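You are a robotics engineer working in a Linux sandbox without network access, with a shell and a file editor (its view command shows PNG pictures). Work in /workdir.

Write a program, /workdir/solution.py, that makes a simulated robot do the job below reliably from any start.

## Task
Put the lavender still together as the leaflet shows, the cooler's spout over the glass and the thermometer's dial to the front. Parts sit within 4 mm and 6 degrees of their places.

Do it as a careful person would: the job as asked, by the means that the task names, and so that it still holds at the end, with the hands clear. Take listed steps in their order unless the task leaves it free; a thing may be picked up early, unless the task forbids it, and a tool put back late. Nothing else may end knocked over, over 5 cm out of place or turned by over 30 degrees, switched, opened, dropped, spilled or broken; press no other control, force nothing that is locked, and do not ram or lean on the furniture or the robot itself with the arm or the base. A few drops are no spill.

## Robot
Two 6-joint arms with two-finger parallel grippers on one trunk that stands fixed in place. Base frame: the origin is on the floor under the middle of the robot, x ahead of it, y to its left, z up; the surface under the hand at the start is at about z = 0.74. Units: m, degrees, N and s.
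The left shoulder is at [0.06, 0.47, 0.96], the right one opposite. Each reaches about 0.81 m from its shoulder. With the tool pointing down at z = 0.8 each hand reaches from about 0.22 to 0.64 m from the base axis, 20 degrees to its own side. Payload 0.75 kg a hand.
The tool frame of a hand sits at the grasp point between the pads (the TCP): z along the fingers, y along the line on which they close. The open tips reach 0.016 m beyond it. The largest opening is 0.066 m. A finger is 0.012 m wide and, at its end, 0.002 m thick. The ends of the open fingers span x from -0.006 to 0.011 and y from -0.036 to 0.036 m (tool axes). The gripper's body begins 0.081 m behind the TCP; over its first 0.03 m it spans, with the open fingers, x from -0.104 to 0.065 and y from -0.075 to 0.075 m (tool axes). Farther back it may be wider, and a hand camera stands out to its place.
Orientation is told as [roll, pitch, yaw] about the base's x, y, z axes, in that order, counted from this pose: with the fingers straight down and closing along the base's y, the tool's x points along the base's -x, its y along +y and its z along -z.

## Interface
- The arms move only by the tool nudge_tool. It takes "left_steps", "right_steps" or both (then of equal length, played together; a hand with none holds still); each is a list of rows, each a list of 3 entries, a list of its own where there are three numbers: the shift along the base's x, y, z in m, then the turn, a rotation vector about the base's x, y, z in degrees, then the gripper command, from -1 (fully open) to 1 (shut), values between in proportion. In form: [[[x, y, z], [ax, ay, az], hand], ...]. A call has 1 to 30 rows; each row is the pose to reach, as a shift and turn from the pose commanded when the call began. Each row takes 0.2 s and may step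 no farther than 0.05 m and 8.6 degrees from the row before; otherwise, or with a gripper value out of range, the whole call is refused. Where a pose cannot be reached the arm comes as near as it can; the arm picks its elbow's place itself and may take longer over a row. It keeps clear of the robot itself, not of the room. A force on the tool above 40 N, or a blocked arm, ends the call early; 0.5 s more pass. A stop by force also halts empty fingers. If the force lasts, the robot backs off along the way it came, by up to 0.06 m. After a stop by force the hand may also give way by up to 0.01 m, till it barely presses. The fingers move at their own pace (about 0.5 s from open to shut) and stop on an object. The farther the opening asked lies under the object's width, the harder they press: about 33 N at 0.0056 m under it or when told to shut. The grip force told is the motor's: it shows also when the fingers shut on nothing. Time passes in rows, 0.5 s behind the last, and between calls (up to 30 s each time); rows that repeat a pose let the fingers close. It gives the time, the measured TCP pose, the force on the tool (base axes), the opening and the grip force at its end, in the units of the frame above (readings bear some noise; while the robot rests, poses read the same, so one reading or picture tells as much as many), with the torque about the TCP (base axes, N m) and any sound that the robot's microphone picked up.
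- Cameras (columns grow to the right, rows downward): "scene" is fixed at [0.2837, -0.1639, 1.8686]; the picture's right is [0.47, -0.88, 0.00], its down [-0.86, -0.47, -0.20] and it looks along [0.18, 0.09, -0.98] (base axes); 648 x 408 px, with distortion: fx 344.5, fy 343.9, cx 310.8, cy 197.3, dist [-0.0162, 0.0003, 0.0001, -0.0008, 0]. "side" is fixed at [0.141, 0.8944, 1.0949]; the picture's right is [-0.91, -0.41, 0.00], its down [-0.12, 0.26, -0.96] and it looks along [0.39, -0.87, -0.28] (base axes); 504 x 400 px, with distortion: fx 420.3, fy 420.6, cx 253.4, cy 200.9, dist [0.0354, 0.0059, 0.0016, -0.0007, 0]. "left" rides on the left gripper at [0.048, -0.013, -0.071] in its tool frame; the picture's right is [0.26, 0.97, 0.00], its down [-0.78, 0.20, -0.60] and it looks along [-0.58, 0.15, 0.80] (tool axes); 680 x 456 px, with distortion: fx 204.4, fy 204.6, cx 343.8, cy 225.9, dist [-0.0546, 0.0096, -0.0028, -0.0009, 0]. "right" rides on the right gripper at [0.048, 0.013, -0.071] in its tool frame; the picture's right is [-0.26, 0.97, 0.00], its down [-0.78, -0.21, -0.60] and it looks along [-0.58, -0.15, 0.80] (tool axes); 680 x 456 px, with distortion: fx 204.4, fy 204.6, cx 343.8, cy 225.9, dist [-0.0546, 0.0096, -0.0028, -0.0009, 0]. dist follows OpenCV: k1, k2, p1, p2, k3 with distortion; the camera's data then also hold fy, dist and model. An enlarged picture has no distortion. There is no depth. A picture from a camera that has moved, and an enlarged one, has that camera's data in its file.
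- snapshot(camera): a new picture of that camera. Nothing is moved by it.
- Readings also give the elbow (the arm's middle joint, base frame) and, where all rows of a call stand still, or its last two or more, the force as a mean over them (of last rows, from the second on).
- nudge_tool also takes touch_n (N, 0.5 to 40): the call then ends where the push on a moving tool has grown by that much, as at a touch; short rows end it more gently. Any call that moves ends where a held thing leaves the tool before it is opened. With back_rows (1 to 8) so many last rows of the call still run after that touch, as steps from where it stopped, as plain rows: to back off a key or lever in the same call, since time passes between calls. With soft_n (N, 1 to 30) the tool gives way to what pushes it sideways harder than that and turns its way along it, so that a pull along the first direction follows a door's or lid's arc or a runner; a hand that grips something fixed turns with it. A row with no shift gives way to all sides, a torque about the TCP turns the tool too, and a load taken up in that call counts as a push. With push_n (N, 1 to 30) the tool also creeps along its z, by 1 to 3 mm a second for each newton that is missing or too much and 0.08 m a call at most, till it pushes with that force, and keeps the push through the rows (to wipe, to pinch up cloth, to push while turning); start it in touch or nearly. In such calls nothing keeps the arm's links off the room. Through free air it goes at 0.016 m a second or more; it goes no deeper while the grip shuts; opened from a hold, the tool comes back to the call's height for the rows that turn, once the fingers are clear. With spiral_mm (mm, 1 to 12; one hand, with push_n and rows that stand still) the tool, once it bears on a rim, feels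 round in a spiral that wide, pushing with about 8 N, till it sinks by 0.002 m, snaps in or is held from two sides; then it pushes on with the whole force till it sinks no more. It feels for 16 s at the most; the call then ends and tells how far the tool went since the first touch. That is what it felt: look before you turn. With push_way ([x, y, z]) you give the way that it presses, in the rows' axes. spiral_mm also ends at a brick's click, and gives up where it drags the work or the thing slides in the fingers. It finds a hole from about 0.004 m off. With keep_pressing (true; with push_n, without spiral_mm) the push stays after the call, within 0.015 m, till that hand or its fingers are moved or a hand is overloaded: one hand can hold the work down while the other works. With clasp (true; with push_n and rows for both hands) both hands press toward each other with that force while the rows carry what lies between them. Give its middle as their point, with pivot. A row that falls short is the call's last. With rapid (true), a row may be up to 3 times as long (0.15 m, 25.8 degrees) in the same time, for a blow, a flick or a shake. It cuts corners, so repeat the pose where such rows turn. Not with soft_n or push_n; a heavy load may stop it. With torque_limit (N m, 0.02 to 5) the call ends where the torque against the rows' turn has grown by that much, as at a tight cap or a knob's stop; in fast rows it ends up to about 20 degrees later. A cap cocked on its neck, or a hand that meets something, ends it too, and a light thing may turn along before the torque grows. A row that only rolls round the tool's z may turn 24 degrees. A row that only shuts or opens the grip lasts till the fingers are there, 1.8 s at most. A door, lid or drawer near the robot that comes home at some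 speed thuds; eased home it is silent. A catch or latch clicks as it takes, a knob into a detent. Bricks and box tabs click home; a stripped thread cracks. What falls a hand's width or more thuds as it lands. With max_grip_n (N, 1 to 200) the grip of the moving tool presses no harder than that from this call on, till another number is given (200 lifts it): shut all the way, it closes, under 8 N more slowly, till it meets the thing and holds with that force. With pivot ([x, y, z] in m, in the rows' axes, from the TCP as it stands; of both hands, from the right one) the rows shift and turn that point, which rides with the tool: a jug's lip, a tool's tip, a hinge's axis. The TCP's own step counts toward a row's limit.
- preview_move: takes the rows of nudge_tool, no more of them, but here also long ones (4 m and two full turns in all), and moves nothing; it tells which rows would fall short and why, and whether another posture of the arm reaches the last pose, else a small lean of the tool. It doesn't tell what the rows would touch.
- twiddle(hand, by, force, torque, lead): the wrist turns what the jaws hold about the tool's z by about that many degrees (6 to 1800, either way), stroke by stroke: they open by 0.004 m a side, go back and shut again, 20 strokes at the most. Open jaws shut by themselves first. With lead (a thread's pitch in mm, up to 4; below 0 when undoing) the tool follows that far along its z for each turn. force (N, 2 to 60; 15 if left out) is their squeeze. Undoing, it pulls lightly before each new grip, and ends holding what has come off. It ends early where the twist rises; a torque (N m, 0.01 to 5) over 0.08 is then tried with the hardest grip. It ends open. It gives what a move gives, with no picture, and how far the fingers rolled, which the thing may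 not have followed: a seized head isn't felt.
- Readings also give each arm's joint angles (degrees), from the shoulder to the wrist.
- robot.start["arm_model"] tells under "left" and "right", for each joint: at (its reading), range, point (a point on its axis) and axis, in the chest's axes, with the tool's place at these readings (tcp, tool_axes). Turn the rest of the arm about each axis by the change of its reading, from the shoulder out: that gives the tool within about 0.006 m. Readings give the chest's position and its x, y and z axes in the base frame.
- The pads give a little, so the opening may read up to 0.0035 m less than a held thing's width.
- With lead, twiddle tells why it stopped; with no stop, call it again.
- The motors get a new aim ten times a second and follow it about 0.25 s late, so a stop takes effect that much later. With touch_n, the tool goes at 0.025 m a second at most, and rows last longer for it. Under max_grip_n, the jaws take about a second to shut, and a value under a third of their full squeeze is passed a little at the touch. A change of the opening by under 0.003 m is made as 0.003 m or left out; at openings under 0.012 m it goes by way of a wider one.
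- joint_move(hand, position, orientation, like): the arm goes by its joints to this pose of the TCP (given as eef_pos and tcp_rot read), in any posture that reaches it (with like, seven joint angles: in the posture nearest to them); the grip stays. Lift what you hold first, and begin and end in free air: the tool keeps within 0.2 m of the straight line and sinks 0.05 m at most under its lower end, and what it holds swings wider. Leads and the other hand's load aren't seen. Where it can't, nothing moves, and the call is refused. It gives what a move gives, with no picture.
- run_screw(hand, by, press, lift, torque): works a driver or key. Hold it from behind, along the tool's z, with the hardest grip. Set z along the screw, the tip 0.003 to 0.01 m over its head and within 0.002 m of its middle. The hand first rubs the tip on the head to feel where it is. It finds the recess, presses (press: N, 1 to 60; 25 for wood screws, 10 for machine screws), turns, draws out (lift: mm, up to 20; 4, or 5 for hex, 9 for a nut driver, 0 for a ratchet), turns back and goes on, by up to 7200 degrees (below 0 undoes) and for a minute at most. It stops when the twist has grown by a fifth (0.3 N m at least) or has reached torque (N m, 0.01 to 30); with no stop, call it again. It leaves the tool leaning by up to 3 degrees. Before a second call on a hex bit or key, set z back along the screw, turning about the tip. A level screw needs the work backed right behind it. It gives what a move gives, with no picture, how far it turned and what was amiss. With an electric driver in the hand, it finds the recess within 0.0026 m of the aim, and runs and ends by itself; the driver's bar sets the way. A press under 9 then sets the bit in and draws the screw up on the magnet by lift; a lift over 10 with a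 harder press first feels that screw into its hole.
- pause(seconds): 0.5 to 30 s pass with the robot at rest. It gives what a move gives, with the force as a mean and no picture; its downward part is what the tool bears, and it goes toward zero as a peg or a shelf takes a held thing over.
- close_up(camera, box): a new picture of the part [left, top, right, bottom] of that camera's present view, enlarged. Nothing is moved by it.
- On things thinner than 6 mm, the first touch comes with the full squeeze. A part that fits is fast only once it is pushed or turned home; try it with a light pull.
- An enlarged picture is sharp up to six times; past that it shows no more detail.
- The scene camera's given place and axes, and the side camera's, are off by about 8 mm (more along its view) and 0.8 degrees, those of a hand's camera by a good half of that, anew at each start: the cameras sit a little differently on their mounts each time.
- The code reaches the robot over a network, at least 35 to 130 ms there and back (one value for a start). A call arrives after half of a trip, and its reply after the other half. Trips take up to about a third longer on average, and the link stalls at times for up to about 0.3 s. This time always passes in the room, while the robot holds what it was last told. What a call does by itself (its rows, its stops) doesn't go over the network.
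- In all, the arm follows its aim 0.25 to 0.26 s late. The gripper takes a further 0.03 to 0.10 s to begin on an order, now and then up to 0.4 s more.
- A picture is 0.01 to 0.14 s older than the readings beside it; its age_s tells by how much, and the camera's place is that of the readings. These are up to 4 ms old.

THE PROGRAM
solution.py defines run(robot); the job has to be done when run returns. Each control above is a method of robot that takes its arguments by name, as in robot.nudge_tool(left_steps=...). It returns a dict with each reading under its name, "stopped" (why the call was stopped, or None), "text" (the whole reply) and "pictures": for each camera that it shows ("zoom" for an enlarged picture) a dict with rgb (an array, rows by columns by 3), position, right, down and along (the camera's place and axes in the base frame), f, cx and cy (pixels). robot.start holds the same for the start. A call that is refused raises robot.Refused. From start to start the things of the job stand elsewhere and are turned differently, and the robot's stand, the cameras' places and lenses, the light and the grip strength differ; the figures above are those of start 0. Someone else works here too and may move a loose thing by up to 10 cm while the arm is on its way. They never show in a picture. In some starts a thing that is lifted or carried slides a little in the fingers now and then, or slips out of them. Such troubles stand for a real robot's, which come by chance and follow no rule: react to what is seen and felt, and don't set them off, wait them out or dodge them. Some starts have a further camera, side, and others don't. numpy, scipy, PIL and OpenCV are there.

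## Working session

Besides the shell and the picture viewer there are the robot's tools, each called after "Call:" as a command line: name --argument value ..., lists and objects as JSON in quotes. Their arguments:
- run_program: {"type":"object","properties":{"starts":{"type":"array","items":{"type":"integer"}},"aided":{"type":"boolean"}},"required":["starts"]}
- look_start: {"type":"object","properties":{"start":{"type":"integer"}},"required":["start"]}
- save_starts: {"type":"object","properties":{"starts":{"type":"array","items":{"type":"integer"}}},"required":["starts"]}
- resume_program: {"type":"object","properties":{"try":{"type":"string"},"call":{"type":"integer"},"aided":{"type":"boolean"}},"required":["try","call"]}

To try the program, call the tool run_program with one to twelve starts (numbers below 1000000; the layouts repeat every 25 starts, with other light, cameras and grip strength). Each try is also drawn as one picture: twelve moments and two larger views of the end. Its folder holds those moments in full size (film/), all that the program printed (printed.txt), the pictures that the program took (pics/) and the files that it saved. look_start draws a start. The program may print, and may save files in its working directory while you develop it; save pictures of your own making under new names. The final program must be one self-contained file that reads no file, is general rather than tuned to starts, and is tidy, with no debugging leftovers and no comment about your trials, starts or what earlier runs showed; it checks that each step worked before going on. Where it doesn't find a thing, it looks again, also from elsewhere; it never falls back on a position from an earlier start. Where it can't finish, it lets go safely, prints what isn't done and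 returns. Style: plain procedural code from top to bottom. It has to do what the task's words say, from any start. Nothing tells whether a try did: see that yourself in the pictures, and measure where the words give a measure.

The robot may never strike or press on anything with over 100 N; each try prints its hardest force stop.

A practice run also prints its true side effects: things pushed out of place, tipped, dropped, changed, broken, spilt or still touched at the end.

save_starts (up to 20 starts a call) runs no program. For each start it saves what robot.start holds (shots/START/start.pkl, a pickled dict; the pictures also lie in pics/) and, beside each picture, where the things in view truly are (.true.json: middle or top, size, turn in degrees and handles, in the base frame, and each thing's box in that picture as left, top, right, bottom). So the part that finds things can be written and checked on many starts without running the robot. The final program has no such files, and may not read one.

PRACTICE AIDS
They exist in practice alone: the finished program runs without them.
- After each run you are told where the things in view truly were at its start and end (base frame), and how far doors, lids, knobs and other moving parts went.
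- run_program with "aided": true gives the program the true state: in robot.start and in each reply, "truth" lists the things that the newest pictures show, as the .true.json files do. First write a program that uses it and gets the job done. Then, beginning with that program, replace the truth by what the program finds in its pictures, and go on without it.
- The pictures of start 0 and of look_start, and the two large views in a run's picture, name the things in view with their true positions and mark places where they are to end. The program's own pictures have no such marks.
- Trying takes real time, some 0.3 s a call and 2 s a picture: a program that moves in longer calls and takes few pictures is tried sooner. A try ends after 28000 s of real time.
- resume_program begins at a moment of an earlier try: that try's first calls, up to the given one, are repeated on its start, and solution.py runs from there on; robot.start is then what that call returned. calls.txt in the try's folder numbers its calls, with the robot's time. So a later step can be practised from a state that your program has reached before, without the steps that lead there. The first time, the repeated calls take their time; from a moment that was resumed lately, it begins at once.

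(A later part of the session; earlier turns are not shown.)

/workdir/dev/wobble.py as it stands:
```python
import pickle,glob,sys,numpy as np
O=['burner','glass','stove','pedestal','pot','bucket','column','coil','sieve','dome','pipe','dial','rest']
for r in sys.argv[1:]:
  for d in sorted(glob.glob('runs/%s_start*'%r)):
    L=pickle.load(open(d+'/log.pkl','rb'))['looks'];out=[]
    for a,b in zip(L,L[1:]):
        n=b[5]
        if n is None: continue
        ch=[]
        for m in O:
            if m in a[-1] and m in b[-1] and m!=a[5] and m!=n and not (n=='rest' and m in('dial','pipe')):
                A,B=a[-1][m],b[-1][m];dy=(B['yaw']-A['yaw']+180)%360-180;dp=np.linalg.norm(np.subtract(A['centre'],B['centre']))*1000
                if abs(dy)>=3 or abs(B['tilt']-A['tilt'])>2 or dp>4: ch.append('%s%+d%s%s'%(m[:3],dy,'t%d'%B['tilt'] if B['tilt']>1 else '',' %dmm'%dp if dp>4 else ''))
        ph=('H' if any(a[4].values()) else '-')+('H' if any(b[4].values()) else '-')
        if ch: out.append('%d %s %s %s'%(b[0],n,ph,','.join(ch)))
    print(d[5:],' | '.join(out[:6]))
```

Call:
run_program --starts '[74,75,76,77,78,79,80,81,82,83,84,85]' --aided true

```text
start 74: the program ran to its end; ended at 1330 s after 767 calls; force stops 0; side effects: none; picture: runs/028_start74/film.png
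truly, at the start (base frame, m): spirit burner middle [0.657, 0.403, 0.761], turned -78.0 degrees; stove ring middle [0.372, 0.388, 0.769], turned -60.0 degrees; still pot middle [0.341, 0.221, 0.784], turned -31.0 degrees; still column middle [0.525, 0.439, 0.765], turned -109.0 degrees; lavender sieve middle [0.404, -0.475, 0.771], turned -63.0 degrees; onion dome middle [0.538, 0.259, 0.783], turned -87.0 degrees; catch glass middle [0.561, -0.371, 0.766], turned -94.0 degrees; cooler pedestal middle [0.479, -0.337, 0.777], turned -52.0 degrees; cooler bucket middle [0.548, -0.232, 0.782], turned -95.0 degrees; cooling coil middle [0.328, -0.336, 0.792], turned -99.0 degrees; swan neck pipe middle [0.693, -0.367, 0.821], turned -110.0 degrees; dial thermometer middle [0.738, -0.244, 0.788], turned -110.0 degrees
truly, at the end (base frame, m): spirit burner middle [0.531, 0.085, 0.777], turned -98.0 degrees; stove ring middle [0.531, 0.085, 0.785], turned -17.0 degrees; still pot middle [0.531, 0.085, 0.85], turned -90.0 degrees; still column middle [0.531, 0.085, 0.911], turned -99.0 degrees; lavender sieve middle [0.531, 0.085, 0.926], turned -32.0 degrees; onion dome middle [0.531, 0.086, 0.971], turned -54.0 degrees; catch glass middle [0.469, -0.084, 0.782], turned -84.0 degrees; cooler pedestal middle [0.531, -0.084, 0.793], turned -63.0 degrees; cooler bucket middle [0.52, -0.083, 0.867], turned -90.0 degrees; cooling coil middle [0.532, -0.084, 0.887], turned -88.0 degrees; swan neck pipe middle [0.532, 0.001, 0.994], turned -90.0 degrees; dial thermometer middle [0.531, 0.086, 1.057], turned -90.0 degrees
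{'turn': -8, 'which': ('bucket',), 'drop': {'stove': 0, 'column': 0, 'sieve': 5}}
Mishap: the stove slipped out of the fingers
Mishap: the column slipped out of the fingers
Mishap: the sieve slipped out of the fingers
The still is put together.
END 767 calls 398 pics 2555s cpu 332s

start 75: the program ran to its end; ended at 1644 s after 865 calls; force stops 1, the hardest at 46 N; side effects: none; picture: runs/028_start75/film.png
truly, at the start (base frame, m): spirit burner middle [0.653, 0.38, 0.761], turned -104.0 degrees; stove ring middle [0.402, 0.441, 0.769], turned -100.0 degrees; still pot middle [0.421, 0.23, 0.784], turned 3.0 degrees; still column middle [0.548, 0.336, 0.765], turned -92.0 degrees; lavender sieve middle [0.439, -0.481, 0.771], turned -122.0 degrees; onion dome middle [0.619, 0.237, 0.783], turned -111.0 degrees; catch glass middle [0.573, -0.422, 0.766], turned -92.0 degrees; cooler pedestal middle [0.454, -0.355, 0.777], turned -90.0 degrees; cooler bucket middle [0.485, -0.253, 0.782], turned -93.0 degrees; cooling coil middle [0.375, -0.304, 0.792], turned -88.0 degrees; swan neck pipe middle [0.668, -0.373, 0.821], turned -98.0 degrees; dial thermometer middle [0.687, -0.243, 0.788], turned -98.0 degrees
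truly, at the end (base frame, m): spirit burner middle [0.53, 0.084, 0.777], turned -104.0 degrees; stove ring middle [0.53, 0.085, 0.785], turned -90.0 degrees; still pot middle [0.531, 0.085, 0.85], turned 90.0 degrees; still column middle [0.531, 0.084, 0.911], turned -82.0 degrees; lavender sieve middle [0.53, 0.085, 0.926], turned -80.0 degrees; onion dome middle [0.531, 0.085, 0.971], turned -103.0 degrees; catch glass middle [0.468, -0.083, 0.782], turned -82.0 degrees; cooler pedestal middle [0.53, -0.084, 0.793], turned -109.0 degrees; cooler bucket middle [0.519, -0.084, 0.867], turned -90.0 degrees; cooling coil middle [0.532, -0.084, 0.887], turned -92.0 degrees; swan neck pipe middle [0.531, 0.001, 0.994], turned -90.0 degrees; dial thermometer middle [0.531, 0.086, 1.057], turned -90.0 degrees
{'turn': 8, 'which': ('bucket',), 'drop': {'burner': 5, 'dial': 7, 'rest': 7}}
Mishap: the burner slipped out of the fingers
Mishap: the rest slipped out of the fingers
Mishap: the dial slipped out of the fingers
Mishap: the left arm was stopped in row 1 (left hand): the force on the tool passed its limit at 46 N (the readings are from after the stop); the commanded pose is now the measured one
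The still is put together.
END 865 calls 408 pics 3045s cpu 450s

start 76: the program ran to its end; ended at 1657 s after 936 calls; force stops 0; side effects: none; picture: runs/028_start76/film.png
truly, at the start (base frame, m): spirit burner middle [0.675, 0.41, 0.761], turned -86.0 degrees; stove ring middle [0.437, 0.422, 0.769], turned -115.0 degrees; still pot middle [0.399, 0.226, 0.784], turned 3.0 degrees; still column middle [0.589, 0.417, 0.765], turned -90.0 degrees; lavender sieve middle [0.446, -0.442, 0.771], turned -67.0 degrees; onion dome middle [0.571, 0.262, 0.783], turned -54.0 degrees; catch glass middle [0.581, -0.367, 0.766], turned -112.0 degrees; cooler pedestal middle [0.46, -0.353, 0.777], turned -77.0 degrees; cooler bucket middle [0.534, -0.252, 0.782], turned -84.0 degrees; cooling coil middle [0.413, -0.245, 0.792], turned -123.0 degrees; swan neck pipe middle [0.722, -0.334, 0.821], turned -112.0 degrees; dial thermometer middle [0.771, -0.212, 0.788], turned -112.0 degrees
truly, at the end (base frame, m): spirit burner middle [0.531, 0.085, 0.777], turned -106.0 degrees; stove ring middle [0.529, 0.085, 0.785], turned -96.0 degrees; still pot middle [0.529, 0.084, 0.85], turned 100.0 degrees; still column middle [0.53, 0.085, 0.911], turned -79.0 degrees; lavender sieve middle [0.531, 0.087, 0.926], turned -12.0 degrees; onion dome middle [0.529, 0.086, 0.971], turned 40.0 degrees; catch glass middle [0.469, -0.084, 0.782], turned -102.0 degrees; cooler pedestal middle [0.531, -0.084, 0.793], turned -148.0 degrees; cooler bucket middle [0.52, -0.084, 0.867], turned -90.0 degrees; cooling coil middle [0.532, -0.083, 0.887], turned -90.0 degrees; swan neck pipe middle [0.53, 0.001, 0.994], turned -89.0 degrees; dial thermometer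 middle [0.529, 0.086, 1.056], turned -91.0 degrees
{'turn': 8, 'which': ('pot',), 'drop': {'dome': 7, 'pot': 7, 'pedestal': 7}}
Mishap: the pedestal slipped out of the fingers
Mishap: the pot slipped out of the fingers
Mishap: the dome slipped out of the fingers
Mishap: there is no way to move the dome
Mishap: there is no way to move the dome
Mishap: there is no way to move the dome
Mishap: there is no way to move the dome
The still is put together.
END 936 calls 472 pics 3054s cpu 425s

start 77: the program ran to its end; ended at 1837 s after 898 calls; force stops 0; side effects: none; picture: runs/028_start77/film.png
truly, at the start (base frame, m): spirit burner middle [0.649, 0.378, 0.761], turned -94.0 degrees; stove ring middle [0.458, 0.429, 0.769], turned -57.0 degrees; still pot middle [0.493, 0.238, 0.784], turned 3.0 degrees; still column middle [0.571, 0.413, 0.765], turned -93.0 degrees; lavender sieve middle [0.37, -0.458, 0.771], turned -86.0 degrees; onion dome middle [0.657, 0.19, 0.783], turned -120.0 degrees; catch glass middle [0.594, -0.433, 0.766], turned -79.0 degrees; cooler pedestal middle [0.48, -0.365, 0.777], turned -82.0 degrees; cooler bucket middle [0.507, -0.246, 0.782], turned -98.0 degrees; cooling coil middle [0.365, -0.312, 0.792], turned -89.0 degrees; swan neck pipe middle [0.696, -0.373, 0.821], turned -99.0 degrees; dial thermometer middle [0.716, -0.244, 0.788], turned -99.0 degrees
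truly, at the end (base frame, m): spirit burner middle [0.531, 0.086, 0.777], turned -133.0 degrees; stove ring middle [0.531, 0.084, 0.785], turned -30.0 degrees; still pot middle [0.531, 0.085, 0.85], turned -90.0 degrees; still column middle [0.531, 0.085, 0.911], turned -91.0 degrees; lavender sieve middle [0.532, 0.084, 0.926], turned -56.0 degrees; onion dome middle [0.531, 0.086, 0.971], turned -131.0 degrees; catch glass middle [0.468, -0.084, 0.782], turned -70.0 degrees; cooler pedestal middle [0.53, -0.084, 0.793], turned -91.0 degrees; cooler bucket middle [0.521, -0.084, 0.867], turned -90.0 degrees; cooling coil middle [0.532, -0.083, 0.887], turned -91.0 degrees; swan neck pipe middle [0.532, 0.001, 0.994], turned -90.0 degrees; dial thermometer middle [0.531, 0.086, 1.057], turned -90.0 degrees
{'turn': -8, 'which': ('bucket',), 'drop': {'coil': 5, 'sieve': 0, 'pot': 0}}
Mishap: the pot slipped out of the fingers
Mishap: the coil slipped out of the fingers
Mishap: the coil is not where it should be
Mishap: the sieve slipped out of the fingers
Mishap: the coil slipped out of the fingers
Mishap: the coil is not where it should be
The still is put together.
END 898 calls 462 pics 3587s cpu 678s

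start 78: the program ran to its end; ended at 1252 s after 699 calls; force stops 0; side effects: none; picture: runs/028_start78/film.png
truly, at the start (base frame, m): spirit burner middle [0.649, 0.435, 0.761], turned -78.0 degrees; stove ring middle [0.431, 0.456, 0.769], turned -82.0 degrees; still pot middle [0.397, 0.249, 0.784], turned -15.0 degrees; still column middle [0.549, 0.39, 0.765], turned -102.0 degrees; lavender sieve middle [0.441, -0.456, 0.771], turned -63.0 degrees; onion dome middle [0.581, 0.262, 0.783], turned -99.0 degrees; catch glass middle [0.591, -0.434, 0.766], turned -83.0 degrees; cooler pedestal middle [0.606, -0.356, 0.777], turned -89.0 degrees; cooler bucket middle [0.528, -0.23, 0.782], turned -104.0 degrees; cooling coil middle [0.42, -0.362, 0.792], turned -96.0 degrees; swan neck pipe middle [0.771, -0.296, 0.821], turned -60.0 degrees; dial thermometer middle [0.706, -0.183, 0.788], turned -60.0 degrees
truly, at the end (base frame, m): spirit burner middle [0.531, 0.084, 0.777], turned -97.0 degrees; stove ring middle [0.53, 0.086, 0.785], turned -90.0 degrees; still pot middle [0.531, 0.086, 0.85], turned -90.0 degrees; still column middle [0.531, 0.085, 0.911], turned -91.0 degrees; lavender sieve middle [0.53, 0.085, 0.926], turned -15.0 degrees; onion dome middle [0.53, 0.086, 0.971], turned -90.0 degrees; catch glass middle [0.468, -0.084, 0.782], turned -73.0 degrees; cooler pedestal middle [0.53, -0.084, 0.793], turned -83.0 degrees; cooler bucket middle [0.52, -0.083, 0.867], turned -90.0 degrees; cooling coil middle [0.532, -0.083, 0.887], turned -89.0 degrees; swan neck pipe middle [0.531, 0.001, 0.994], turned -90.0 degrees; dial thermometer middle [0.531, 0.086, 1.057], turned -91.0 degrees
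{'turn': 0, 'which': ('pot',), 'drop': {'pot': 5, 'bucket': 0, 'dome': 0}}
Mishap: the pot slipped out of the fingers
Mishap: the bucket slipped out of the fingers
Mishap: the coil slipped out of the fingers
Mishap: the dome slipped out of the fingers
The still is put together.
END 699 calls 345 pics 2334s cpu 306s

start 79: the program ran to its end; ended at 1646 s after 915 calls; force stops 0; side effects: none; picture: runs/028_start79/film.png
truly, at the start (base frame, m): spirit burner middle [0.654, 0.44, 0.761], turned -64.0 degrees; stove ring middle [0.368, 0.396, 0.769], turned -105.0 degrees; still pot middle [0.413, 0.234, 0.784], turned 21.0 degrees; still column middle [0.511, 0.403, 0.765], turned -86.0 degrees; lavender sieve middle [0.425, -0.478, 0.771], turned -109.0 degrees; onion dome middle [0.624, 0.28, 0.783], turned -130.0 degrees; catch glass middle [0.587, -0.491, 0.766], turned -91.0 degrees; cooler pedestal middle [0.505, -0.37, 0.777], turned -74.0 degrees; cooler bucket middle [0.397, -0.221, 0.782], turned -97.0 degrees; cooling coil middle [0.4, -0.333, 0.792], turned -58.0 degrees; swan neck pipe middle [0.719, -0.305, 0.821], turned -66.0 degrees; dial thermometer middle [0.666, -0.186, 0.788], turned -66.0 degrees
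truly, at the end (base frame, m): spirit burner middle [0.531, 0.084, 0.777], turned -64.0 degrees; stove ring middle [0.531, 0.084, 0.785], turned -90.0 degrees; still pot middle [0.531, 0.083, 0.85], turned 90.0 degrees; still column middle [0.531, 0.084, 0.911], turned -72.0 degrees; lavender sieve middle [0.531, 0.085, 0.926], turned -81.0 degrees; onion dome middle [0.531, 0.084, 0.971], turned -117.0 degrees; catch glass middle [0.469, -0.084, 0.782], turned -81.0 degrees; cooler pedestal middle [0.53, -0.085, 0.793], turned -84.0 degrees; cooler bucket middle [0.519, -0.085, 0.867], turned -90.0 degrees; cooling coil middle [0.532, -0.085, 0.887], turned -92.0 degrees; swan neck pipe middle [0.531, 0.0, 0.994], turned -90.0 degrees; dial thermometer middle [0.531, 0.086, 1.057], turned -91.0 degrees
{'turn': -8, 'which': ('pot',), 'drop': {'burner': 7, 'coil': 0, 'bucket': 0}}
Mishap: the burner slipped out of the fingers
Mishap: the bucket slipped out of the fingers
Mishap: the coil slipped out of the fingers
The still is put together.
END 915 calls 452 pics 3025s cpu 415s

start 80: the program ran to its end; ended at 272 s after 141 calls; force stops 0; side effects: none; picture: runs/028_start80/film.png
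truly, at the start (base frame, m): spirit burner middle [0.664, 0.43, 0.761], turned -113.0 degrees; stove ring middle [0.403, 0.411, 0.769], turned -79.0 degrees; still pot middle [0.385, 0.253, 0.784], turned -30.0 degrees; still column middle [0.525, 0.416, 0.765], turned -117.0 degrees; lavender sieve middle [0.565, -0.481, 0.771], turned -99.0 degrees; onion dome middle [0.605, 0.213, 0.783], turned -123.0 degrees; catch glass middle [0.656, -0.439, 0.766], turned -67.0 degrees; cooler pedestal middle [0.533, -0.354, 0.777], turned -61.0 degrees; cooler bucket middle [0.408, -0.251, 0.782], turned -97.0 degrees; cooling coil middle [0.542, -0.234, 0.792], turned -128.0 degrees; swan neck pipe middle [0.687, -0.254, 0.821], turned -87.0 degrees; dial thermometer middle [0.679, -0.123, 0.788], turned -87.0 degrees
truly, at the end (base frame, m): spirit burner middle [0.531, 0.085, 0.777], turned -123.0 degrees; stove ring middle [0.403, 0.411, 0.769], turned -79.0 degrees; still pot middle [0.385, 0.253, 0.784], turned -30.0 degrees; still column middle [0.525, 0.416, 0.765], turned -117.0 degrees; lavender sieve middle [0.565, -0.481, 0.771], turned -99.0 degrees; onion dome middle [0.605, 0.213, 0.783], turned -123.0 degrees; catch glass middle [0.774, -0.432, 0.762], turned -97.0 degrees; cooler pedestal middle [0.533, -0.354, 0.777], turned -61.0 degrees; cooler bucket middle [0.408, -0.251, 0.782], turned -97.0 degrees; cooling coil middle [0.542, -0.234, 0.792], turned -128.0 degrees; swan neck pipe middle [0.687, -0.254, 0.821], turned -87.0 degrees; dial thermometer middle [0.679, -0.123, 0.788], turned -87.0 degrees
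{'turn': -8, 'which': ('bucket',), 'drop': {'coil': 0, 'glass': 5, 'dome': 5}}
Mishap: the glass slipped out of the fingers
Mishap: the right arm was short of its aim
Mishap: there is no way to move the glass
Mishap: there is no way to move the glass
Mishap: there is no way to move the glass
Mishap: there is no way to move the glass
Mishap: there is no way to move the glass
Mishap: there is no way to move the glass
Mishap: there is no way to move the glass
Mishap: there is no way to move the glass
Mishap: there is no way to move the glass
Mishap: there is no way to move the glass
Not in place: glass, stove, pedestal, pot, bucket, column, coil, sieve, dome, pipe, dial
END 141 calls 76 pics 483s cpu 91s

start 81: the program ran to its end; ended at 1879 s after 991 calls; force stops 0; side effects: none; picture: runs/028_start81/film.png
truly, at the start (base frame, m): spirit burner middle [0.661, 0.386, 0.761], turned -87.0 degrees; stove ring middle [0.39, 0.4, 0.769], turned -97.0 degrees; still pot middle [0.419, 0.23, 0.784], turned 9.0 degrees; still column middle [0.58, 0.384, 0.765], turned -102.0 degrees; lavender sieve middle [0.486, -0.405, 0.771], turned -108.0 degrees; onion dome middle [0.636, 0.249, 0.783], turned -56.0 degrees; catch glass middle [0.594, -0.473, 0.766], turned -109.0 degrees; cooler pedestal middle [0.554, -0.306, 0.777], turned -119.0 degrees; cooler bucket middle [0.355, -0.171, 0.782], turned -54.0 degrees; cooling coil middle [0.357, -0.343, 0.792], turned -77.0 degrees; swan neck pipe middle [0.69, -0.255, 0.821], turned -103.0 degrees; dial thermometer middle [0.718, -0.128, 0.788], turned -103.0 degrees
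truly, at the end (base frame, m): spirit burner middle [0.53, 0.085, 0.777], turned -108.0 degrees; stove ring middle [0.531, 0.085, 0.785], turned -90.0 degrees; still pot middle [0.53, 0.085, 0.85], turned 90.0 degrees; still column middle [0.531, 0.085, 0.911], turned -91.0 degrees; lavender sieve middle [0.53, 0.084, 0.926], turned -80.0 degrees; onion dome middle [0.53, 0.085, 0.971], turned -46.0 degrees; catch glass middle [0.468, -0.085, 0.782], turned -99.0 degrees; cooler pedestal middle [0.53, -0.085, 0.793], turned -118.0 degrees; cooler bucket middle [0.519, -0.084, 0.867], turned -90.0 degrees; cooling coil middle [0.531, -0.084, 0.887], turned -90.0 degrees; swan neck pipe middle [0.53, 0.0, 0.994], turned -90.0 degrees; dial thermometer middle [0.53, 0.086, 1.057], turned -90.0 degrees
{'turn': -8, 'which': ('pot',), 'drop': {'dome': 5, 'coil': 5, 'sieve': 9}}
Mishap: the coil slipped out of the fingers
Mishap: the coil slipped out of the fingers
Mishap: the sieve slipped out of the fingers
Mishap: the dome slipped out of the fingers
The still is put together.
END 991 calls 474 pics 3418s cpu 486s

start 82: the program ran to its end; ended at 1693 s after 922 calls; force stops 0; side effects: none; picture: runs/028_start82/film.png
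truly, at the start (base frame, m): spirit burner middle [0.701, 0.386, 0.761], turned -90.0 degrees; stove ring middle [0.458, 0.426, 0.769], turned -122.0 degrees; still pot middle [0.432, 0.25, 0.784], turned 29.0 degrees; still column middle [0.599, 0.401, 0.765], turned -101.0 degrees; lavender sieve middle [0.347, -0.401, 0.771], turned -57.0 degrees; onion dome middle [0.615, 0.235, 0.783], turned -97.0 degrees; catch glass middle [0.644, -0.444, 0.766], turned -107.0 degrees; cooler pedestal middle [0.568, -0.35, 0.777], turned -116.0 degrees; cooler bucket middle [0.365, -0.211, 0.782], turned -79.0 degrees; cooling coil middle [0.45, -0.309, 0.792], turned -88.0 degrees; swan neck pipe middle [0.658, -0.266, 0.821], turned -95.0 degrees; dial thermometer middle [0.668, -0.136, 0.788], turned -95.0 degrees; pipe rest middle [0.659, -0.249, 0.79], turned -95.0 degrees
truly, at the end (base frame, m): spirit burner middle [0.53, 0.085, 0.777], turned -140.0 degrees; stove ring middle [0.53, 0.084, 0.785], turned -87.0 degrees; still pot middle [0.531, 0.084, 0.85], turned 90.0 degrees; still column middle [0.53, 0.084, 0.911], turned 170.0 degrees; lavender sieve middle [0.531, 0.083, 0.926], turned -7.0 degrees; onion dome middle [0.53, 0.085, 0.971], turned -86.0 degrees; catch glass middle [0.469, -0.084, 0.782], turned -86.0 degrees; cooler pedestal middle [0.53, -0.085, 0.793], turned 177.0 degrees; cooler bucket middle [0.519, -0.086, 0.867], turned -91.0 degrees; cooling coil middle [0.531, -0.085, 0.887], turned -89.0 degrees; swan neck pipe middle [0.53, -0.001, 0.994], turned -90.0 degrees; dial thermometer middle [0.529, 0.084, 1.057], turned -90.0 degrees
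{'turn': -8, 'which': ('pot',), 'drop': {'column': 9, 'bucket': 0, 'pedestal': 0}}
Mishap: the glass is not where it should be
Mishap: the pedestal slipped out of the fingers
Mishap: the bucket slipped out of the fingers
Mishap: the column slipped out of the fingers
The still is put together.
END 922 calls 449 pics 3005s cpu 382s

start 83: the program ran to its end; ended at 1262 s after 558 calls; force stops 0; side effects: none; picture: runs/028_start83/film.png
truly, at the start (base frame, m): spirit burner middle [0.662, 0.434, 0.761], turned -118.0 degrees; stove ring middle [0.428, 0.437, 0.769], turned -101.0 degrees; still pot middle [0.343, 0.259, 0.784], turned -11.0 degrees; still column middle [0.565, 0.337, 0.765], turned -123.0 degrees; lavender sieve middle [0.545, -0.478, 0.771], turned -57.0 degrees; onion dome middle [0.501, 0.232, 0.783], turned -102.0 degrees; catch glass middle [0.623, -0.391, 0.766], turned -121.0 degrees; cooler pedestal middle [0.561, -0.303, 0.777], turned -117.0 degrees; cooler bucket middle [0.419, -0.239, 0.782], turned -69.0 degrees; cooling coil middle [0.365, -0.375, 0.792], turned -116.0 degrees; swan neck pipe middle [0.745, -0.262, 0.821], turned -85.0 degrees; dial thermometer middle [0.733, -0.131, 0.788], turned -85.0 degrees
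truly, at the end (base frame, m): spirit burner middle [0.531, 0.084, 0.777], turned -128.0 degrees; stove ring middle [0.531, 0.085, 0.785], turned -90.0 degrees; still pot middle [0.532, 0.085, 0.85], turned -81.0 degrees; still column middle [0.531, 0.085, 0.911], turned -113.0 degrees; lavender sieve middle [0.531, 0.084, 0.926], turned -7.0 degrees; onion dome middle [0.602, 0.181, 0.774], turned -161.0 degrees; catch glass middle [0.47, -0.085, 0.782], turned -111.0 degrees; cooler pedestal middle [0.53, -0.084, 0.793], turned 8.0 degrees; cooler bucket middle [0.519, -0.085, 0.867], turned -90.0 degrees; cooling coil middle [0.531, -0.083, 0.887], turned -91.0 degrees; swan neck pipe middle [0.745, -0.262, 0.821], turned -85.0 degrees; dial thermometer middle [0.733, -0.131, 0.788], turned -85.0 degrees
{'turn': 8, 'which': ('pot',), 'drop': {'pedestal': 7, 'coil': 0, 'dome': 9}}
Mishap: the pedestal slipped out of the fingers
Mishap: the coil slipped out of the fingers
Mishap: the dome slipped out of the fingers
Mishap: there is no way to move the dome
Mishap: there is no way to move the dome
Mishap: there is no way to move the dome
Mishap: there is no way to move the dome
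Mishap: there is no way to move the dome
Mishap: there is no way to move the dome
Mishap: there is no way to move the dome
Mishap: there is no way to move the dome
Mishap: there is no way to move the dome
Not in place: dome, pipe, dial
END 558 calls 315 pics 2785s cpu 558s

start 84: the program ran to its end; ended at 1515 s after 796 calls; force stops 0; side effects: none; picture: runs/028_start84/film.png
truly, at the start (base frame, m): spirit burner middle [0.661, 0.39, 0.761], turned -110.0 degrees; stove ring middle [0.469, 0.44, 0.769], turned -89.0 degrees; still pot middle [0.445, 0.227, 0.784], turned 15.0 degrees; still column middle [0.565, 0.393, 0.765], turned -103.0 degrees; lavender sieve middle [0.512, -0.477, 0.771], turned -113.0 degrees; onion dome middle [0.64, 0.29, 0.783], turned -106.0 degrees; catch glass middle [0.587, -0.467, 0.766], turned -99.0 degrees; cooler pedestal middle [0.523, -0.361, 0.777], turned -63.0 degrees; cooler bucket middle [0.443, -0.244, 0.782], turned -112.0 degrees; cooling coil middle [0.366, -0.371, 0.792], turned -111.0 degrees; swan neck pipe middle [0.657, -0.221, 0.821], turned -110.0 degrees; dial thermometer middle [0.701, -0.098, 0.788], turned -110.0 degrees; pipe rest middle [0.663, -0.204, 0.79], turned -110.0 degrees
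truly, at the end (base frame, m): spirit burner middle [0.53, 0.086, 0.777], turned -127.0 degrees; stove ring middle [0.53, 0.085, 0.785], turned -90.0 degrees; still pot middle [0.53, 0.085, 0.85], turned 90.0 degrees; still column middle [0.53, 0.084, 0.911], turned -93.0 degrees; lavender sieve middle [0.529, 0.084, 0.926], turned -62.0 degrees; onion dome middle [0.53, 0.084, 0.971], turned -105.0 degrees; catch glass middle [0.469, -0.084, 0.782], turned -88.0 degrees; cooler pedestal middle [0.53, -0.084, 0.793], turned -62.0 degrees; cooler bucket middle [0.519, -0.085, 0.867], turned -90.0 degrees; cooling coil middle [0.531, -0.085, 0.887], turned -92.0 degrees; swan neck pipe middle [0.531, -0.001, 0.994], turned -90.0 degrees; dial thermometer middle [0.531, 0.084, 1.057], turned -90.0 degrees
{'turn': -8, 'which': ('bucket',), 'drop': {'burner': 0, 'bucket': 0, 'dial': 9}}
Mishap: the burner slipped out of the fingers
Mishap: the bucket slipped out of the fingers
Mishap: the dial slipped out of the fingers
The still is put together.
END 796 calls 406 pics 2838s cpu 408s

start 85: the program ran to its end; ended at 1531 s after 876 calls; force stops 0; side effects: none; picture: runs/028_start85/film.png
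truly, at the start (base frame, m): spirit burner middle [0.678, 0.329, 0.761], turned -108.0 degrees; stove ring middle [0.396, 0.414, 0.769], turned -85.0 degrees; still pot middle [0.388, 0.243, 0.784], turned 15.0 degrees; still column middle [0.552, 0.391, 0.765], turned -75.0 degrees; lavender sieve middle [0.452, -0.377, 0.771], turned -77.0 degrees; onion dome middle [0.562, 0.28, 0.783], turned -66.0 degrees; catch glass middle [0.578, -0.425, 0.766], turned -97.0 degrees; cooler pedestal middle [0.583, -0.304, 0.777], turned -122.0 degrees; cooler bucket middle [0.412, -0.24, 0.782], turned -110.0 degrees; cooling coil middle [0.36, -0.353, 0.792], turned -64.0 degrees; swan neck pipe middle [0.683, -0.255, 0.821], turned -94.0 degrees; dial thermometer middle [0.692, -0.124, 0.788], turned -94.0 degrees
truly, at the end (base frame, m): spirit burner middle [0.531, 0.084, 0.777], turned -118.0 degrees; stove ring middle [0.531, 0.085, 0.785], turned -90.0 degrees; still pot middle [0.531, 0.084, 0.85], turned 90.0 degrees; still column middle [0.531, 0.084, 0.911], turned -54.0 degrees; lavender sieve middle [0.532, 0.085, 0.926], turned -54.0 degrees; onion dome middle [0.531, 0.085, 0.971], turned -50.0 degrees; catch glass middle [0.468, -0.084, 0.782], turned -86.0 degrees; cooler pedestal middle [0.53, -0.084, 0.793], turned -122.0 degrees; cooler bucket middle [0.519, -0.084, 0.867], turned -90.0 degrees; cooling coil middle [0.529, -0.084, 0.887], turned -93.0 degrees; swan neck pipe middle [0.53, 0.0, 0.994], turned -90.0 degrees; dial thermometer middle [0.531, 0.085, 1.057], turned -91.0 degrees
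{'turn': 8, 'which': ('pot',), 'drop': {'stove': 9, 'dial': 5, 'column': 5}}
Mishap: the stove slipped out of the fingers
Mishap: the column slipped out of the fingers
Mishap: the dial slipped out of the fingers
The still is put together.
END 876 calls 449 pics 2786s cpu 383s
```

```bash
cd /workdir; python3 dev/wobble.py 028; F() { sed 's/| tool \[[^]]*\]//; s/  */ /g' | cut -c1-170; }; n=$(grep -n "INJECT drop dome" runs/028_start76/log.txt | cut -d: -f1); tail -n +$n runs/028_start76/log.txt | grep -v "refind \|settle\|glide\| look[0-9]\|opening" | F | awk '/take pipe/{exit} 1' | uniq | head -70
```

```text
028_start74 122 pot HH sto+13
028_start75 
028_start76 424 pipe HH sto-5,pot+10,col+11,sie+14,dom+15t2
028_start77 415 pipe -H dia-2 6mm
028_start78 
028_start79 
028_start80 
028_start81 
028_start82 218 column HH sto+3,pot-11
028_start83 
028_start84 305 pipe -H dia+0 4mm
028_start85 
 INJECT drop dome 7 dome at [582.2 251.7 103.9] tilt 0.5 yaw 2 | est-true [ 6.6 3.7 -0.2] foot 103 tilt 1 yaw 37.0
[495 1526s] forget dome
 MISHAP 495 the dome slipped out of the fingers
[495 1526s] free_hands
[499 1536s] look_over
 look_over gla315:62 sto244:40 ped56:53 pot404:74 buc406:77 col195:64 coi65:84 sie130:76
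[502 1544s] take_stock
 find dome True dome at [650.5 45.1 57.7] tilt 124.7 yaw 66 | est-true [ 7.5 3.3 -0.7] foot -30 tilt 125 yaw -14.0
[509 1576s] go_to_see
 find dome True dome at [651.5 45.6 57.7] tilt 125.3 yaw 66 | est-true [ 8.4 3.6 -1.1] foot -30 tilt 125 yaw -14.0
[517 1599s] search_with_hands
 seated dome False [ 113.5 -42.6 -130.5]
[517 1601s] resting_places dome
 MISHAP 517 there is no way to move the dome
[517 1663s] free_hands
[517 1663s] look_over
 look_over gla315:62 sto240:43 ped56:50 pot395:77 buc408:76 col194:63 coi65:83 sie128:76
[520 1680s] take_stock
 seated dome False [ 113. -42.7 -130.3]
[521 1683s] resting_places dome
 MISHAP 521 there is no way to move the dome
[521 1733s] free_hands
[521 1733s] look_over
 look_over gla316:62 sto243:41 ped57:54 pot396:76 buc407:77 col195:62 coi65:83 sie126:73
[524 1749s] take_stock
 seated dome False [ 112.9 -42.7 -130.4]
[525 1751s] resting_places dome
 MISHAP 525 there is no way to move the dome
[525 1783s] free_hands
[525 1783s] look_over
 look_over gla316:62 sto242:42 ped57:53 pot398:76 buc407:76 col195:63 coi65:83 sie128:73
[528 1799s] take_stock
 seated dome False [ 112.9 -42.7 -130.4]
[529 1802s] resting_places dome
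 MISHAP 529 there is no way to move the dome
[529 1845s] free_hands
[529 1845s] look_over
 look_over gla316:60 sto242:38 ped57:51 pot398:76 buc408:76 col197:63 coi65:82 sie129:72
[532 1861s] take_stock
 seated dome False [ 112.8 -42.8 -130.4]
[533 1864s] resting_places dome
[533 1919s] take dome
 plan left 14.3 az-70 t56 r13 -> az10 t70 r0 column [537.5 87.8 928. ]
 dome at [650.3 45.5 58.4] tilt 125.1 yaw 66 | est-true [ 7.3 3.5 -0.3] foot -30 tilt 125 yaw -14.0
 dome at [650.2 45.5 58.8] tilt 125.6 yaw 66 | est-true [ 7.1 3.4 -0.2] foot -30 tilt 125 yaw -14.0
 dome at [650.3 46. 58.4] tilt 125.1 yaw 66 | est-true [ 7.1 4. -0.2] foot -30 tilt 125 yaw -14.0
 dome at [642. 44.3 75.7] tilt 124.2 yaw 65 | est-true [ 6.7 3.7 -0.4] foot -13 tilt 124 yaw -17.0
[555 1975s] put dome
 dome at [533.5 88.1 227.8] tilt 2.4 yaw -0 | est-true [ 5.9 3.4 -0.4] foot 225 tilt 3 yaw 125.0
 dome at [535.7 87.1 226.2] tilt 0.9 yaw -0 | est-true [6.6 3.4 0.1] foot 225 tilt 1 yaw 125.0
 dome at [537.4 87.2 198. ] tilt 0.4 yaw 0 | est-true [ 6.4 3. -0.1] foot 197 tilt 0 yaw 126.0
 dome at [536.8 87.6 188.1] tilt 0.3 yaw -0 | est-true [ 6.8 3.4 -0. ] foot 188 tilt 0 yaw 125.0
 lower True
 dome at [537.3 86.9 188. ] tilt 0.3 yaw -0 | est-true [ 6.5 2.9 -0.1] foot 188 tilt 0 yaw 125.0
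 seated dome True [-0.1 -0.8 0.1]
 read_turn pot at [538.1 87.2 66. ] tilt 0.2 yaw 8 | est-true [ 7. 3.3 -0. ] foot 66 tilt 0 yaw 188.0
 seated pot False [ 0.9 -0.5 -0.1]
 read_turn bucket at [539. -80.7 85.3] tilt 0.2 yaw 1 | est-true [8.4 3.1 0.7] foot 85 tilt 0 yaw 0.0
 seated bucket True [0.1 0.5 0.2]
[586 2113s] take_stock
 seated pot False [ 0.9 -0.5 -0.1]
[587 2120s] set_aside dome
[587 2120s] resting_places dome
[587 2124s] take dome
 plan left 1.0 az-41 t34 r0 -> az-70 t35 r0 None [520. 320. 740.]
 dome at [537.9 87. 187.9] tilt 0.4 yaw -0 | est-true [ 7.1 3.1 -0.3] foot 188 tilt 0 yaw 125.0
 dome at [537.9 86.9 187.9] tilt 0.2 yaw -0 | est-true [ 7. 3.1 -0.3] foot 188 tilt 0 yaw 125.0
 dome at [537.7 87.1 187.8] tilt 0.2 yaw -0 | est-true [ 6.9 3.2 -0.3] foot 188 tilt 0 yaw 125.0
 dome at [539. 86.9 232.4] tilt 0.6 yaw 0 | est-true [6.8 3.4 0.2] foot 232 tilt 0 yaw 125.0
[602 2163s] put dome
```

```bash
cd /workdir; grep -h "^   look_over" runs/028_*/log.txt | tr ' ' '\n' | grep : | sed 's/^\([a-z]*\)\([0-9]*\):\(.*\)/\1 \2 \3/' | awk '$2>25{ if(!($1 in m)||$3<m[$1]){m[$1]=$3;c[$1]=$2}; n[$1]++} END{for(k in m) print k,n[k],m[k],c[k]}'
```

```text
dia 10 34 144
sie 17 59 112
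buc 46 45 327
dom 27 41 134
gla 62 1 127
bur 3 73 87
pot 51 49 166
ped 52 50 56
coi 34 51 35
sto 57 29 330
pip 15 55 236
col 44 46 66
```

```bash
cd /workdir; F() { sed 's/| tool \[[^]]*\]//; s/  */ /g' | cut -c1-200; }; show() { n=$(grep -n " look$2 " runs/$1/log.txt | cut -d: -f1); echo "== $1"; sed -n "$((n-$3)),$((n+$4))p" runs/$1/log.txt | grep -v "refind \| look[0-9]" | F; }; show 028_start76 424 22 12; show 028_start82 218 22 10; show 028_start74 122 22 10;  show 023_start42 254 16 4
```

```text
== 028_start76
 pipe at [ 765.2 -244.5 37.8] tilt 2.5 yaw -23 | est-true [8.4 6.9 0.1] foot 45 tilt 3 yaw -23.0
[808 2734s] put pipe
 pipe at [538.8 91.5 207.6] tilt 1.4 yaw 1 | est-true [ 7. 5.2 -0.8] foot 222 tilt 2 yaw 1.0
 settle 1: 3.0,4.3 -> 1.1,-0.6 trim [-0.05, 0.21, -0.4, 0.63, 0.32, -0.47]
 pipe at [537.6 89.8 202.6] tilt 0.2 yaw 0 | est-true [ 6.6 4.7 -0.4] foot 218 tilt 0 yaw 0.0
 glide miss [-0.4 0.4 1.1] F [0.7, 2.5, -0.2]
 settle 2: 1.3,1.1 -> 0.4,1.2 trim [-0.05, 0.19, -0.15, 0.17, 0.18, -0.12]
 pipe at [538.2 89.9 189.5] tilt 0.1 yaw 1 | est-true [ 7.1 4.9 -0.5] foot 205 tilt 0 yaw 0.0
 settle 0: 0.4,1.3 -> 0.4,1.3 trim [-0.05, 0.19, -0.15, 0.17, 0.18, -0.12]
 glide miss [ 1.8 -0.8 6.2] F [-0.1, -0.8, 0.3]
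 settle 2: 2.7,6.0 -> 0.9,4.1 FAIL trim [-0.05, 0.24, 0.08, 0.32, 0.19, 0.24]
 pipe at [532.7 90.9 177.4] tilt 1.1 yaw 3 | est-true [ 8.5 3.5 -0.2] foot 190 tilt 1 yaw 3.0
 lower False
 glide miss [-0.1 0.6 -2.6] F [0.1, 0.5, -1.9]
 pipe at [532.4 91.3 204.8] tilt 1.2 yaw 3 | est-true [7.1 3.8 0.1] foot 217 tilt 1 yaw 3.0
 settle 1: 3.7,-2.1 -> 1.3,2.5 trim [0.15, 0.64, -1.11, -0.01, 0.91, -0.42]
== 028_start82
 column at [585. 380.2 59.9] tilt 89.8 yaw 99 | est-true [ 3.1 -10.3 1. ] foot 21 tilt 90 yaw -64.0
[410 1380s] put column
 column at [528. 75.1 178.4] tilt 0.3 yaw 9 | est-true [ -1.9 -10.9 0.4] foot 178 tilt 0 yaw 260.0
 settle 1: 1.4,4.4 -> 0.4,-0.6 trim [-0.0, 0.06, 0.19, 0.17, -0.25, -0.22]
 column at [529.4 74.1 173.6] tilt 0.3 yaw 9 | est-true [ -1.7 -10.8 0.6] foot 173 tilt 0 yaw 259.0
 glide miss [-0.3 -0.1 -0.4] F [-6.0, 8.4, -2.6]
 settle 0: 0.4,-0.4 -> 0.4,-0.4 trim [-0.0, 0.06, 0.19, 0.17, -0.25, -0.22]
 column at [529. 74.2 157.7] tilt 0.1 yaw 9 | est-true [ -1. -10.7 -0.3] foot 158 tilt 0 yaw 259.0
 settle 0: 0.4,-0.3 -> 0.4,-0.3 trim [-0.0, 0.06, 0.19, 0.17, -0.25, -0.22]
 glide miss [ 0.2 -0.3 1.8] F [-5.6, 7.0, -1.7]
 settle 0: 0.6,1.3 -> 0.6,1.3 trim [-0.0, 0.06, 0.19, 0.17, -0.25, -0.22]
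 column at [529. 74.7 146.1] tilt 0.6 yaw 9 | est-true [ -0.7 -10.3 0.1] foot 146 tilt 1 yaw 259.0
 lower True
 opening 66.0 -> 66.0 force 0.2
 glide miss [ 0.3 -0.9 -1.1] F [7.1, -9.2, 0.9]
 column at [529.1 74.9 146. ] tilt 0.3 yaw 9 | est-true [ -0.8 -10. -0. ] foot 146 tilt 0 yaw 260.0
== 028_start74
 glide miss [-0.6 0.6 -4.2] F [2.9, -3.3, -4.2]
 pot at [341.6 223.6 30.7] tilt 0.5 yaw 59 | est-true [ 1.9 1.5 -0.3] foot 30 tilt 1 yaw 59.0
[208 628s] put pot
 pot at [530.6 85. 98.5] tilt 0.6 yaw -0 | est-true [1.1 1.2 0.5] foot 98 tilt 0 yaw 0.0
 settle 1: 2.5,4.4 -> 0.5,-0.2 trim [0.14, 0.27, -0.27, -0.14, 0.04, 0.09]
 pot at [532.2 86.8 94.1] tilt 0.3 yaw -0 | est-true [1. 0.8 0.1] foot 93 tilt 0 yaw 0.0
 glide miss [-0.4 -0.4 0.4] F [-3.7, 2.4, -2.7]
 settle 1: 0.9,0.4 -> 0.7,0.8 trim [0.14, 0.29, -0.25, -0.07, 0.02, 0.03]
 pot at [532.8 87.1 79.2] tilt 0.2 yaw 0 | est-true [1.7 1.1 0.2] foot 78 tilt 0 yaw 1.0
 settle 0: 0.7,1.0 -> 0.7,1.0 trim [0.14, 0.29, -0.25, -0.07, 0.02, 0.03]
 glide miss [ 1.7 -2.9 8.8] F [-4.6, 3.8, -2.1]
 pot at [523.9 80.8 74. ] tilt 7.2 yaw -5 | est-true [1.2 0.4 0.6] foot 63 tilt 8 yaw -5.0
 lower False
 glide miss [ 0. 0.4 -3.3] F [4.5, -4.6, -3.2]
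 pot at [527.8 82. 95.1] tilt 4.0 yaw -4 | est-true [1.7 0.9 0. ] foot 89 tilt 4 yaw -3.0
 glide miss [-0.4 0.4 0. ] F [-3.3, 2.6, -5.3]
== 023_start42
 glide miss [0.6 0.2 1.8] F [4.1, -2.5, 0.1]
 settle 3: 1.2,1.8 -> 1.0,2.0 trim [0.03, -0.11, 0.12, -0.13, -0.13, 0.25]
 dome at [543.6 79.7 202.2] tilt 0.1 yaw 9 | est-true [12.5 -5.4 0. ] foot 201 tilt 1 yaw 10.0
 settle 2: 0.8,2.2 -> 0.3,-1.0 trim [0.05, -0.16, 0.31, -0.08, -0.23, 0.18]
 glide miss [0.6 0.2 2.1] F [-5.0, 3.7, -4.9]
 settle 0: 0.7,1.6 -> 0.7,1.6 trim [0.05, -0.16, 0.31, -0.08, -0.23, 0.18]
 dome at [543.6 80.5 188.7] tilt 0.4 yaw 9 | est-true [12.8 -5.7 0.6] foot 188 tilt 1 yaw 10.0
 lower True
 opening 42.0 -> 41.8 force 0.0
 glide miss [ 1.2 -0.4 -1. ] F [9.2, -8.1, 3.4]
 dome at [544.6 79.9 188.4] tilt 0.4 yaw 9 | est-true [12.9 -5.9 0.3] foot 188 tilt 0 yaw 9.0
 seated dome True [ 0.1 -0.5 0.4]
```

```bash
cd /workdir; python3 - <<'E'
import glob,re,collections
S=collections.defaultdict(lambda:[0,0]);F=collections.defaultdict(list)
for f in sorted(glob.glob('runs/02[2378]_*/log.txt')):
    if '027_start68' in f or '027_start71' in f: continue
    n=None;last=[]
    for l in open(f):
        m=re.match(r'\[.*\] put (\w+)',l)
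        if m: n=m.group(1)
        if 'glide miss' in l: last=l.split('miss')[1].split('F')[0].strip()
        if l.startswith('   lower'):
            S[n]['False' in l]+=1
            if 'False' in l: F[n].append(f[5:8]+'_'+f.split('start')[1][:2]+re.sub(' +',' ',last))
for n in S: print(n,S[n],F[n][:9])
E
python3 - <<'E'
import json,glob
f=sorted(glob.glob('/workdir/shots/0/pics/*scene*.true.json'))[0]
d=json.load(open(f));print(d.keys());print(d['things'][2]);print({k:v for k,v in d.items() if k!='things'})
E
```

```text
burner [38, 0] []
glass [37, 0] []
stove [37, 16] ['022_27[ 0.3 -0.2 6.5]', '022_27[ 0.6 -0.2 5.4]', '022_27[-0.2 -0.3 4.1]', '022_38[ 0.9 -0.4 5.6]', '023_30[ 0.3 -0.4 5.4]', '023_42[ 0.1 -0.4 4.8]', '023_42[-0.3 -0.2 4.1]', '023_42[0.9 0.2 5.8]', '023_49[ 0.4 -0.4 4.2]']
pedestal [40, 0] []
pot [51, 1] ['028_74[ 1.7 -2.9 8.8]']
bucket [50, 0] []
column [47, 1] ['027_66[ 0.2 -0. 3.5]']
coil [57, 1] ['027_65[-1.1 -1.6 3.7]']
sieve [84, 0] []
dome [46, 0] []
pipe [31, 2] ['022_31[0.1 0.3 2.3]', '028_76[ 1.8 -0.8 6.2]']
rest [62, 0] []
dial [36, 0] []
dict_keys(['time_s', 'things'])
{'name': 'still pot', 'centre': [0.421, 0.23, 0.784], 'size': [0.146, 0.109, 0.088], 'yaw': 3.0, 'tilt': 0, 'foot_top_z': [0.74, 0.828], 'box': [214, 149, 246, 190]}
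{'time_s': 0.0}
```

```bash
cd /workdir; python3 - <<'E'
import glob,re,pickle,numpy as np
np.set_printoptions(suppress=True,precision=1,linewidth=200)
for d in sorted(glob.glob('runs/02[2378]_*')):
    n=None;out=[];prev=[];
    for l in open(d+'/log.txt'):
        m=re.match(r'\[.*\] put (\w+)',l)
        if m: n=m.group(1)
        m=re.match(r' *stove at \[(.*?)\] tilt (\S+) .*est-true \[(.*?)\] foot (\S+) tilt (\d+)',l)
        if m:
            p=np.array(m.group(1).split(),float)-np.array(m.group(3).split(),float);prev.append('(%.1f,%.1f,%.0f t%s/%s)'%(p[0]-530.4,p[1]-85,p[2],m.group(5),m.group(2)))
        if l.startswith('   lower') and n=='stove': out.append(prev[-2]+'>'+prev[-1]+('ok' if 'True' in l else 'X'))
    if len(out)>1: print(d[5:8],d[-2:],' '.join(out))
E
```

```text
022 27 (-0.5,0.1,24 t0/0.2)>(0.9,-1.2,20 t1/0.6)X (-1.5,0.1,24 t0/0.3)>(0.8,-1.2,20 t0/0.5)X (1.8,0.1,25 t0/0.4)>(0.0,-0.8,19 t2/1.9)X (-1.3,1.2,25 t0/0.3)>(-1.3,-0.1,16 t0/0.2)ok
022 38 (0.7,0.1,23 t0/0.1)>(2.1,-2.6,21 t1/1.5)X (-0.2,0.1,26 t0/0.4)>(-0.4,0.0,16 t0/0.0)ok
023 30 (-0.6,1.3,24 t1/0.6)>(2.0,-2.3,21 t1/0.9)X (-1.5,0.1,25 t0/0.1)>(-1.4,0.0,16 t0/0.1)ok
023 42 (-0.4,0.1,25 t0/0.2)>(-0.3,0.0,19 t0/0.2)X (-0.5,0.2,24 t0/0.4)>(0.9,-1.1,21 t0/0.5)X (1.6,0.0,23 t0/0.2)>(3.5,-2.6,21 t2/2.0)X (-1.5,1.1,24 t0/0.4)>(0.8,-0.1,18 t0/0.4)ok
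023 49 (-0.5,0.2,24 t0/0.3)>(0.8,-1.3,21 t1/0.7)X (-0.4,0.0,26 t0/0.1)>(-0.4,0.0,16 t0/0.1)ok
027 62 (-0.5,1.2,24 t0/0.3)>(0.9,-1.3,22 t1/0.8)X (0.6,0.0,25 t0/0.1)>(1.0,-0.2,19 t1/0.9)X (1.5,1.0,24 t0/0.2)>(1.3,-1.7,19 t2/1.9)X (-1.4,1.0,28 t0/0.1)>(-0.3,0.9,16 t0/0.2)ok
027 63 (-1.5,1.1,23 t0/0.3)>(1.5,-1.4,20 t2/2.0)X (-0.5,0.0,25 t0/0.2)>(-0.4,0.0,17 t0/0.1)ok
027 67 (-0.5,-1.0,27 t0/0.2)>(0.8,-1.2,20 t1/0.6)X (-0.4,-0.1,26 t0/0.1)>(-0.4,0.1,16 t0/0.2)ok
028 76 (-0.5,1.1,23 t0/0.3)>(0.7,-1.0,19 t0/0.2)X (-0.4,0.2,24 t0/0.4)>(-0.4,-1.0,16 t0/0.1)ok
028 79 (-0.5,0.1,24 t0/0.2)>(0.9,-1.4,20 t1/1.0)X (-0.4,-1.0,26 t0/0.2)>(-0.4,-1.0,16 t0/0.1)ok
```

```bash
cd /workdir; cat dev/t_plan.py | head -24; for s in 83 80; do n=$(grep -n "INJECT drop \(dome\|glass\)" runs/028_start$s/log.txt | cut -d: -f1); tail -n +$n runs/028_start$s/log.txt | grep -v "refind \|settle\| look[0-9]\|opening\|look_over" | sed 's/  */ /g' | cut -c1-170 | head -22; done
```

```text
exec(open('dev/t_fit.py').read().split("if __name__")[0])
B=frame([.5124,0,TABLE])
def f(job,h,a): return 'az%4d t%3d r%3d q%s'%(np.arctan2(a[1,2],a[0,2])/DEG,np.arccos(-a[2,2])/DEG,np.arcsin(a[2,1])/DEG,np.round(joints_to_reach(job['belief'],h,a)/DEG).astype(int))
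def make_job(s):
    st,T=shot(s);b=set_arms(truth_belief(first_belief(st['pictures']),T),st);b=with_riders(b,['pipe','dial'])
    far=max(apply(T[n],CLOUDS[n])[:,0].max() for n in T if T[n][1,3]>0)
    return {'belief':b,'leaflet':max(.7,far+.02),'held':{h:None for h in HANDS},'opening':{h:.04 for h in HANDS},'done':[],'on rest':['pipe','dial']},T
def show(job,s,n,m,quiet=False):
    if m is None: print(s,n,'NONE');return False
    if not quiet or m.cost>float(os.environ.get("C",3.3)) or not m.goal.support: print(s,'%-8s'%n,m.hand[0],'%.1f'%m.cost,f(job,m.hand,m.start.pose@m.grasp),'->',f(job,m.hand,m.goal.pose@m.grasp),m.goal.support or (m.goal.pose[:3,3]/MM).round(),'up %.1f yaw %.0f'%(m.goal.pose[2,2],yaw_of(m.goal.pose)/DEG),flush=True)
    job['belief']=with_frame(job['belief'],n,m.goal.pose,np.zeros(6));return True
if __name__=='__main__':
  for s in [int(a) for a in sys.argv[1:]]:
    job,T=make_job(s)
    for n in STEPS:
        if n=='dial': show(job,s,'rest',best_move(job,'rest',on_table('rest',B@STAGE)))
        for k in range(4):
            if is_seated(job,n) or not show(job,s,n,next_move(job,n),k==0): break
        job['done'].append(n)
    show(job,s,'rest',best_move(job,'rest',on_table('rest',T['rest'])))
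 INJECT drop dome 9 dome at [531.2 255.1 104.9] tilt 0.8 yaw 4 | est-true [ 1.8 -6.7 -0.3] foot 105 tilt 0 yaw -9.0
[481 1797s] forget dome
 MISHAP 481 the dome slipped out of the fingers
[481 1797s] free_hands
 glide miss [0.4 0.9 0. ] F [-0.2, 0.3, -0.9]
[488 1812s] take_stock
 find dome False 
 find dome False 
 find dome False 
 find dome False 
 find dome False 
 find dome False 
 find dome True dome at [552. -83.8 73.6] tilt 123.4 yaw -37 | est-true [ -14.7 -271. 16.1] foot -39 tilt 125 yaw -71.0
[515 1877s] go_to_see
 find dome False 
[523 1895s] search_with_hands
 seated dome False [ 20.3 -162.1 -114.6]
[523 1899s] resting_places dome
 MISHAP 523 there is no way to move the dome
[523 2023s] free_hands
[526 2051s] take_stock
 seated dome False [ 20.3 -162. -114.5]
 INJECT drop glass 5 glass at [ 660.8 -428.9 94. ] tilt 0.5 yaw 0 | est-true [ 3.6 -4.8 -0. ] foot 94 tilt 1 yaw 23.0
[92 305s] forget glass
 MISHAP 92 the glass slipped out of the fingers
[92 305s] free_hands
 glide miss [-0. 0.2 -2.1] F [6.2, 0.3, -0.6]
[97 316s] take_stock
 find glass True glass at [ 779.8 -431.2 51.5] tilt 163.0 yaw 90 | est-true [ 0.4 -4.5 4.7] foot -6 tilt 90 yaw -7.0
[104 324s] go_to_see
 find glass True glass at [ 780.2 -435.7 48.6] tilt 175.0 yaw -51 | est-true [ 4.1 -2.7 0.7] foot -6 tilt 90 yaw -7.0
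[112 341s] search_with_hands
 seated glass False [ 306.3 -346.7 32.1]
[112 343s] resting_places glass
[112 349s] take glass
 plan right 10.5 az12 t46 r2 -> az120 t40 r-1 None [ 412.8 -464. 761.7]
 glass at [ 784.9 -436.2 45.6] tilt 172.1 yaw -48 | est-true [ 7.6 -2.7 -2.1] foot -6 tilt 90 yaw -7.0
 glide miss [-0.1 -0. 1.5] F [1.6, -0.7, -0.7]
 glass at [ 785.6 -436.1 45.5] tilt 172.0 yaw -47 | est-true [ 8.3 -2.6 -2.2] foot -6 tilt 90 yaw -7.0
 glide miss [ 1.8 -0.6 5.5] F [-6.7, 0.0, 2.0]
 glass at [ 787.5 -434.1 45.7] tilt 172.5 yaw -46 | est-true [10.4 -0.8 -2.1] foot -6 tilt 90 yaw -7.0
 MISHAP 127 the right arm was short of its aim
[127 377s] free_hands
 glide miss [ 0.2 0.6 -3.8] F [5.3, -1.1, -2.7]
```

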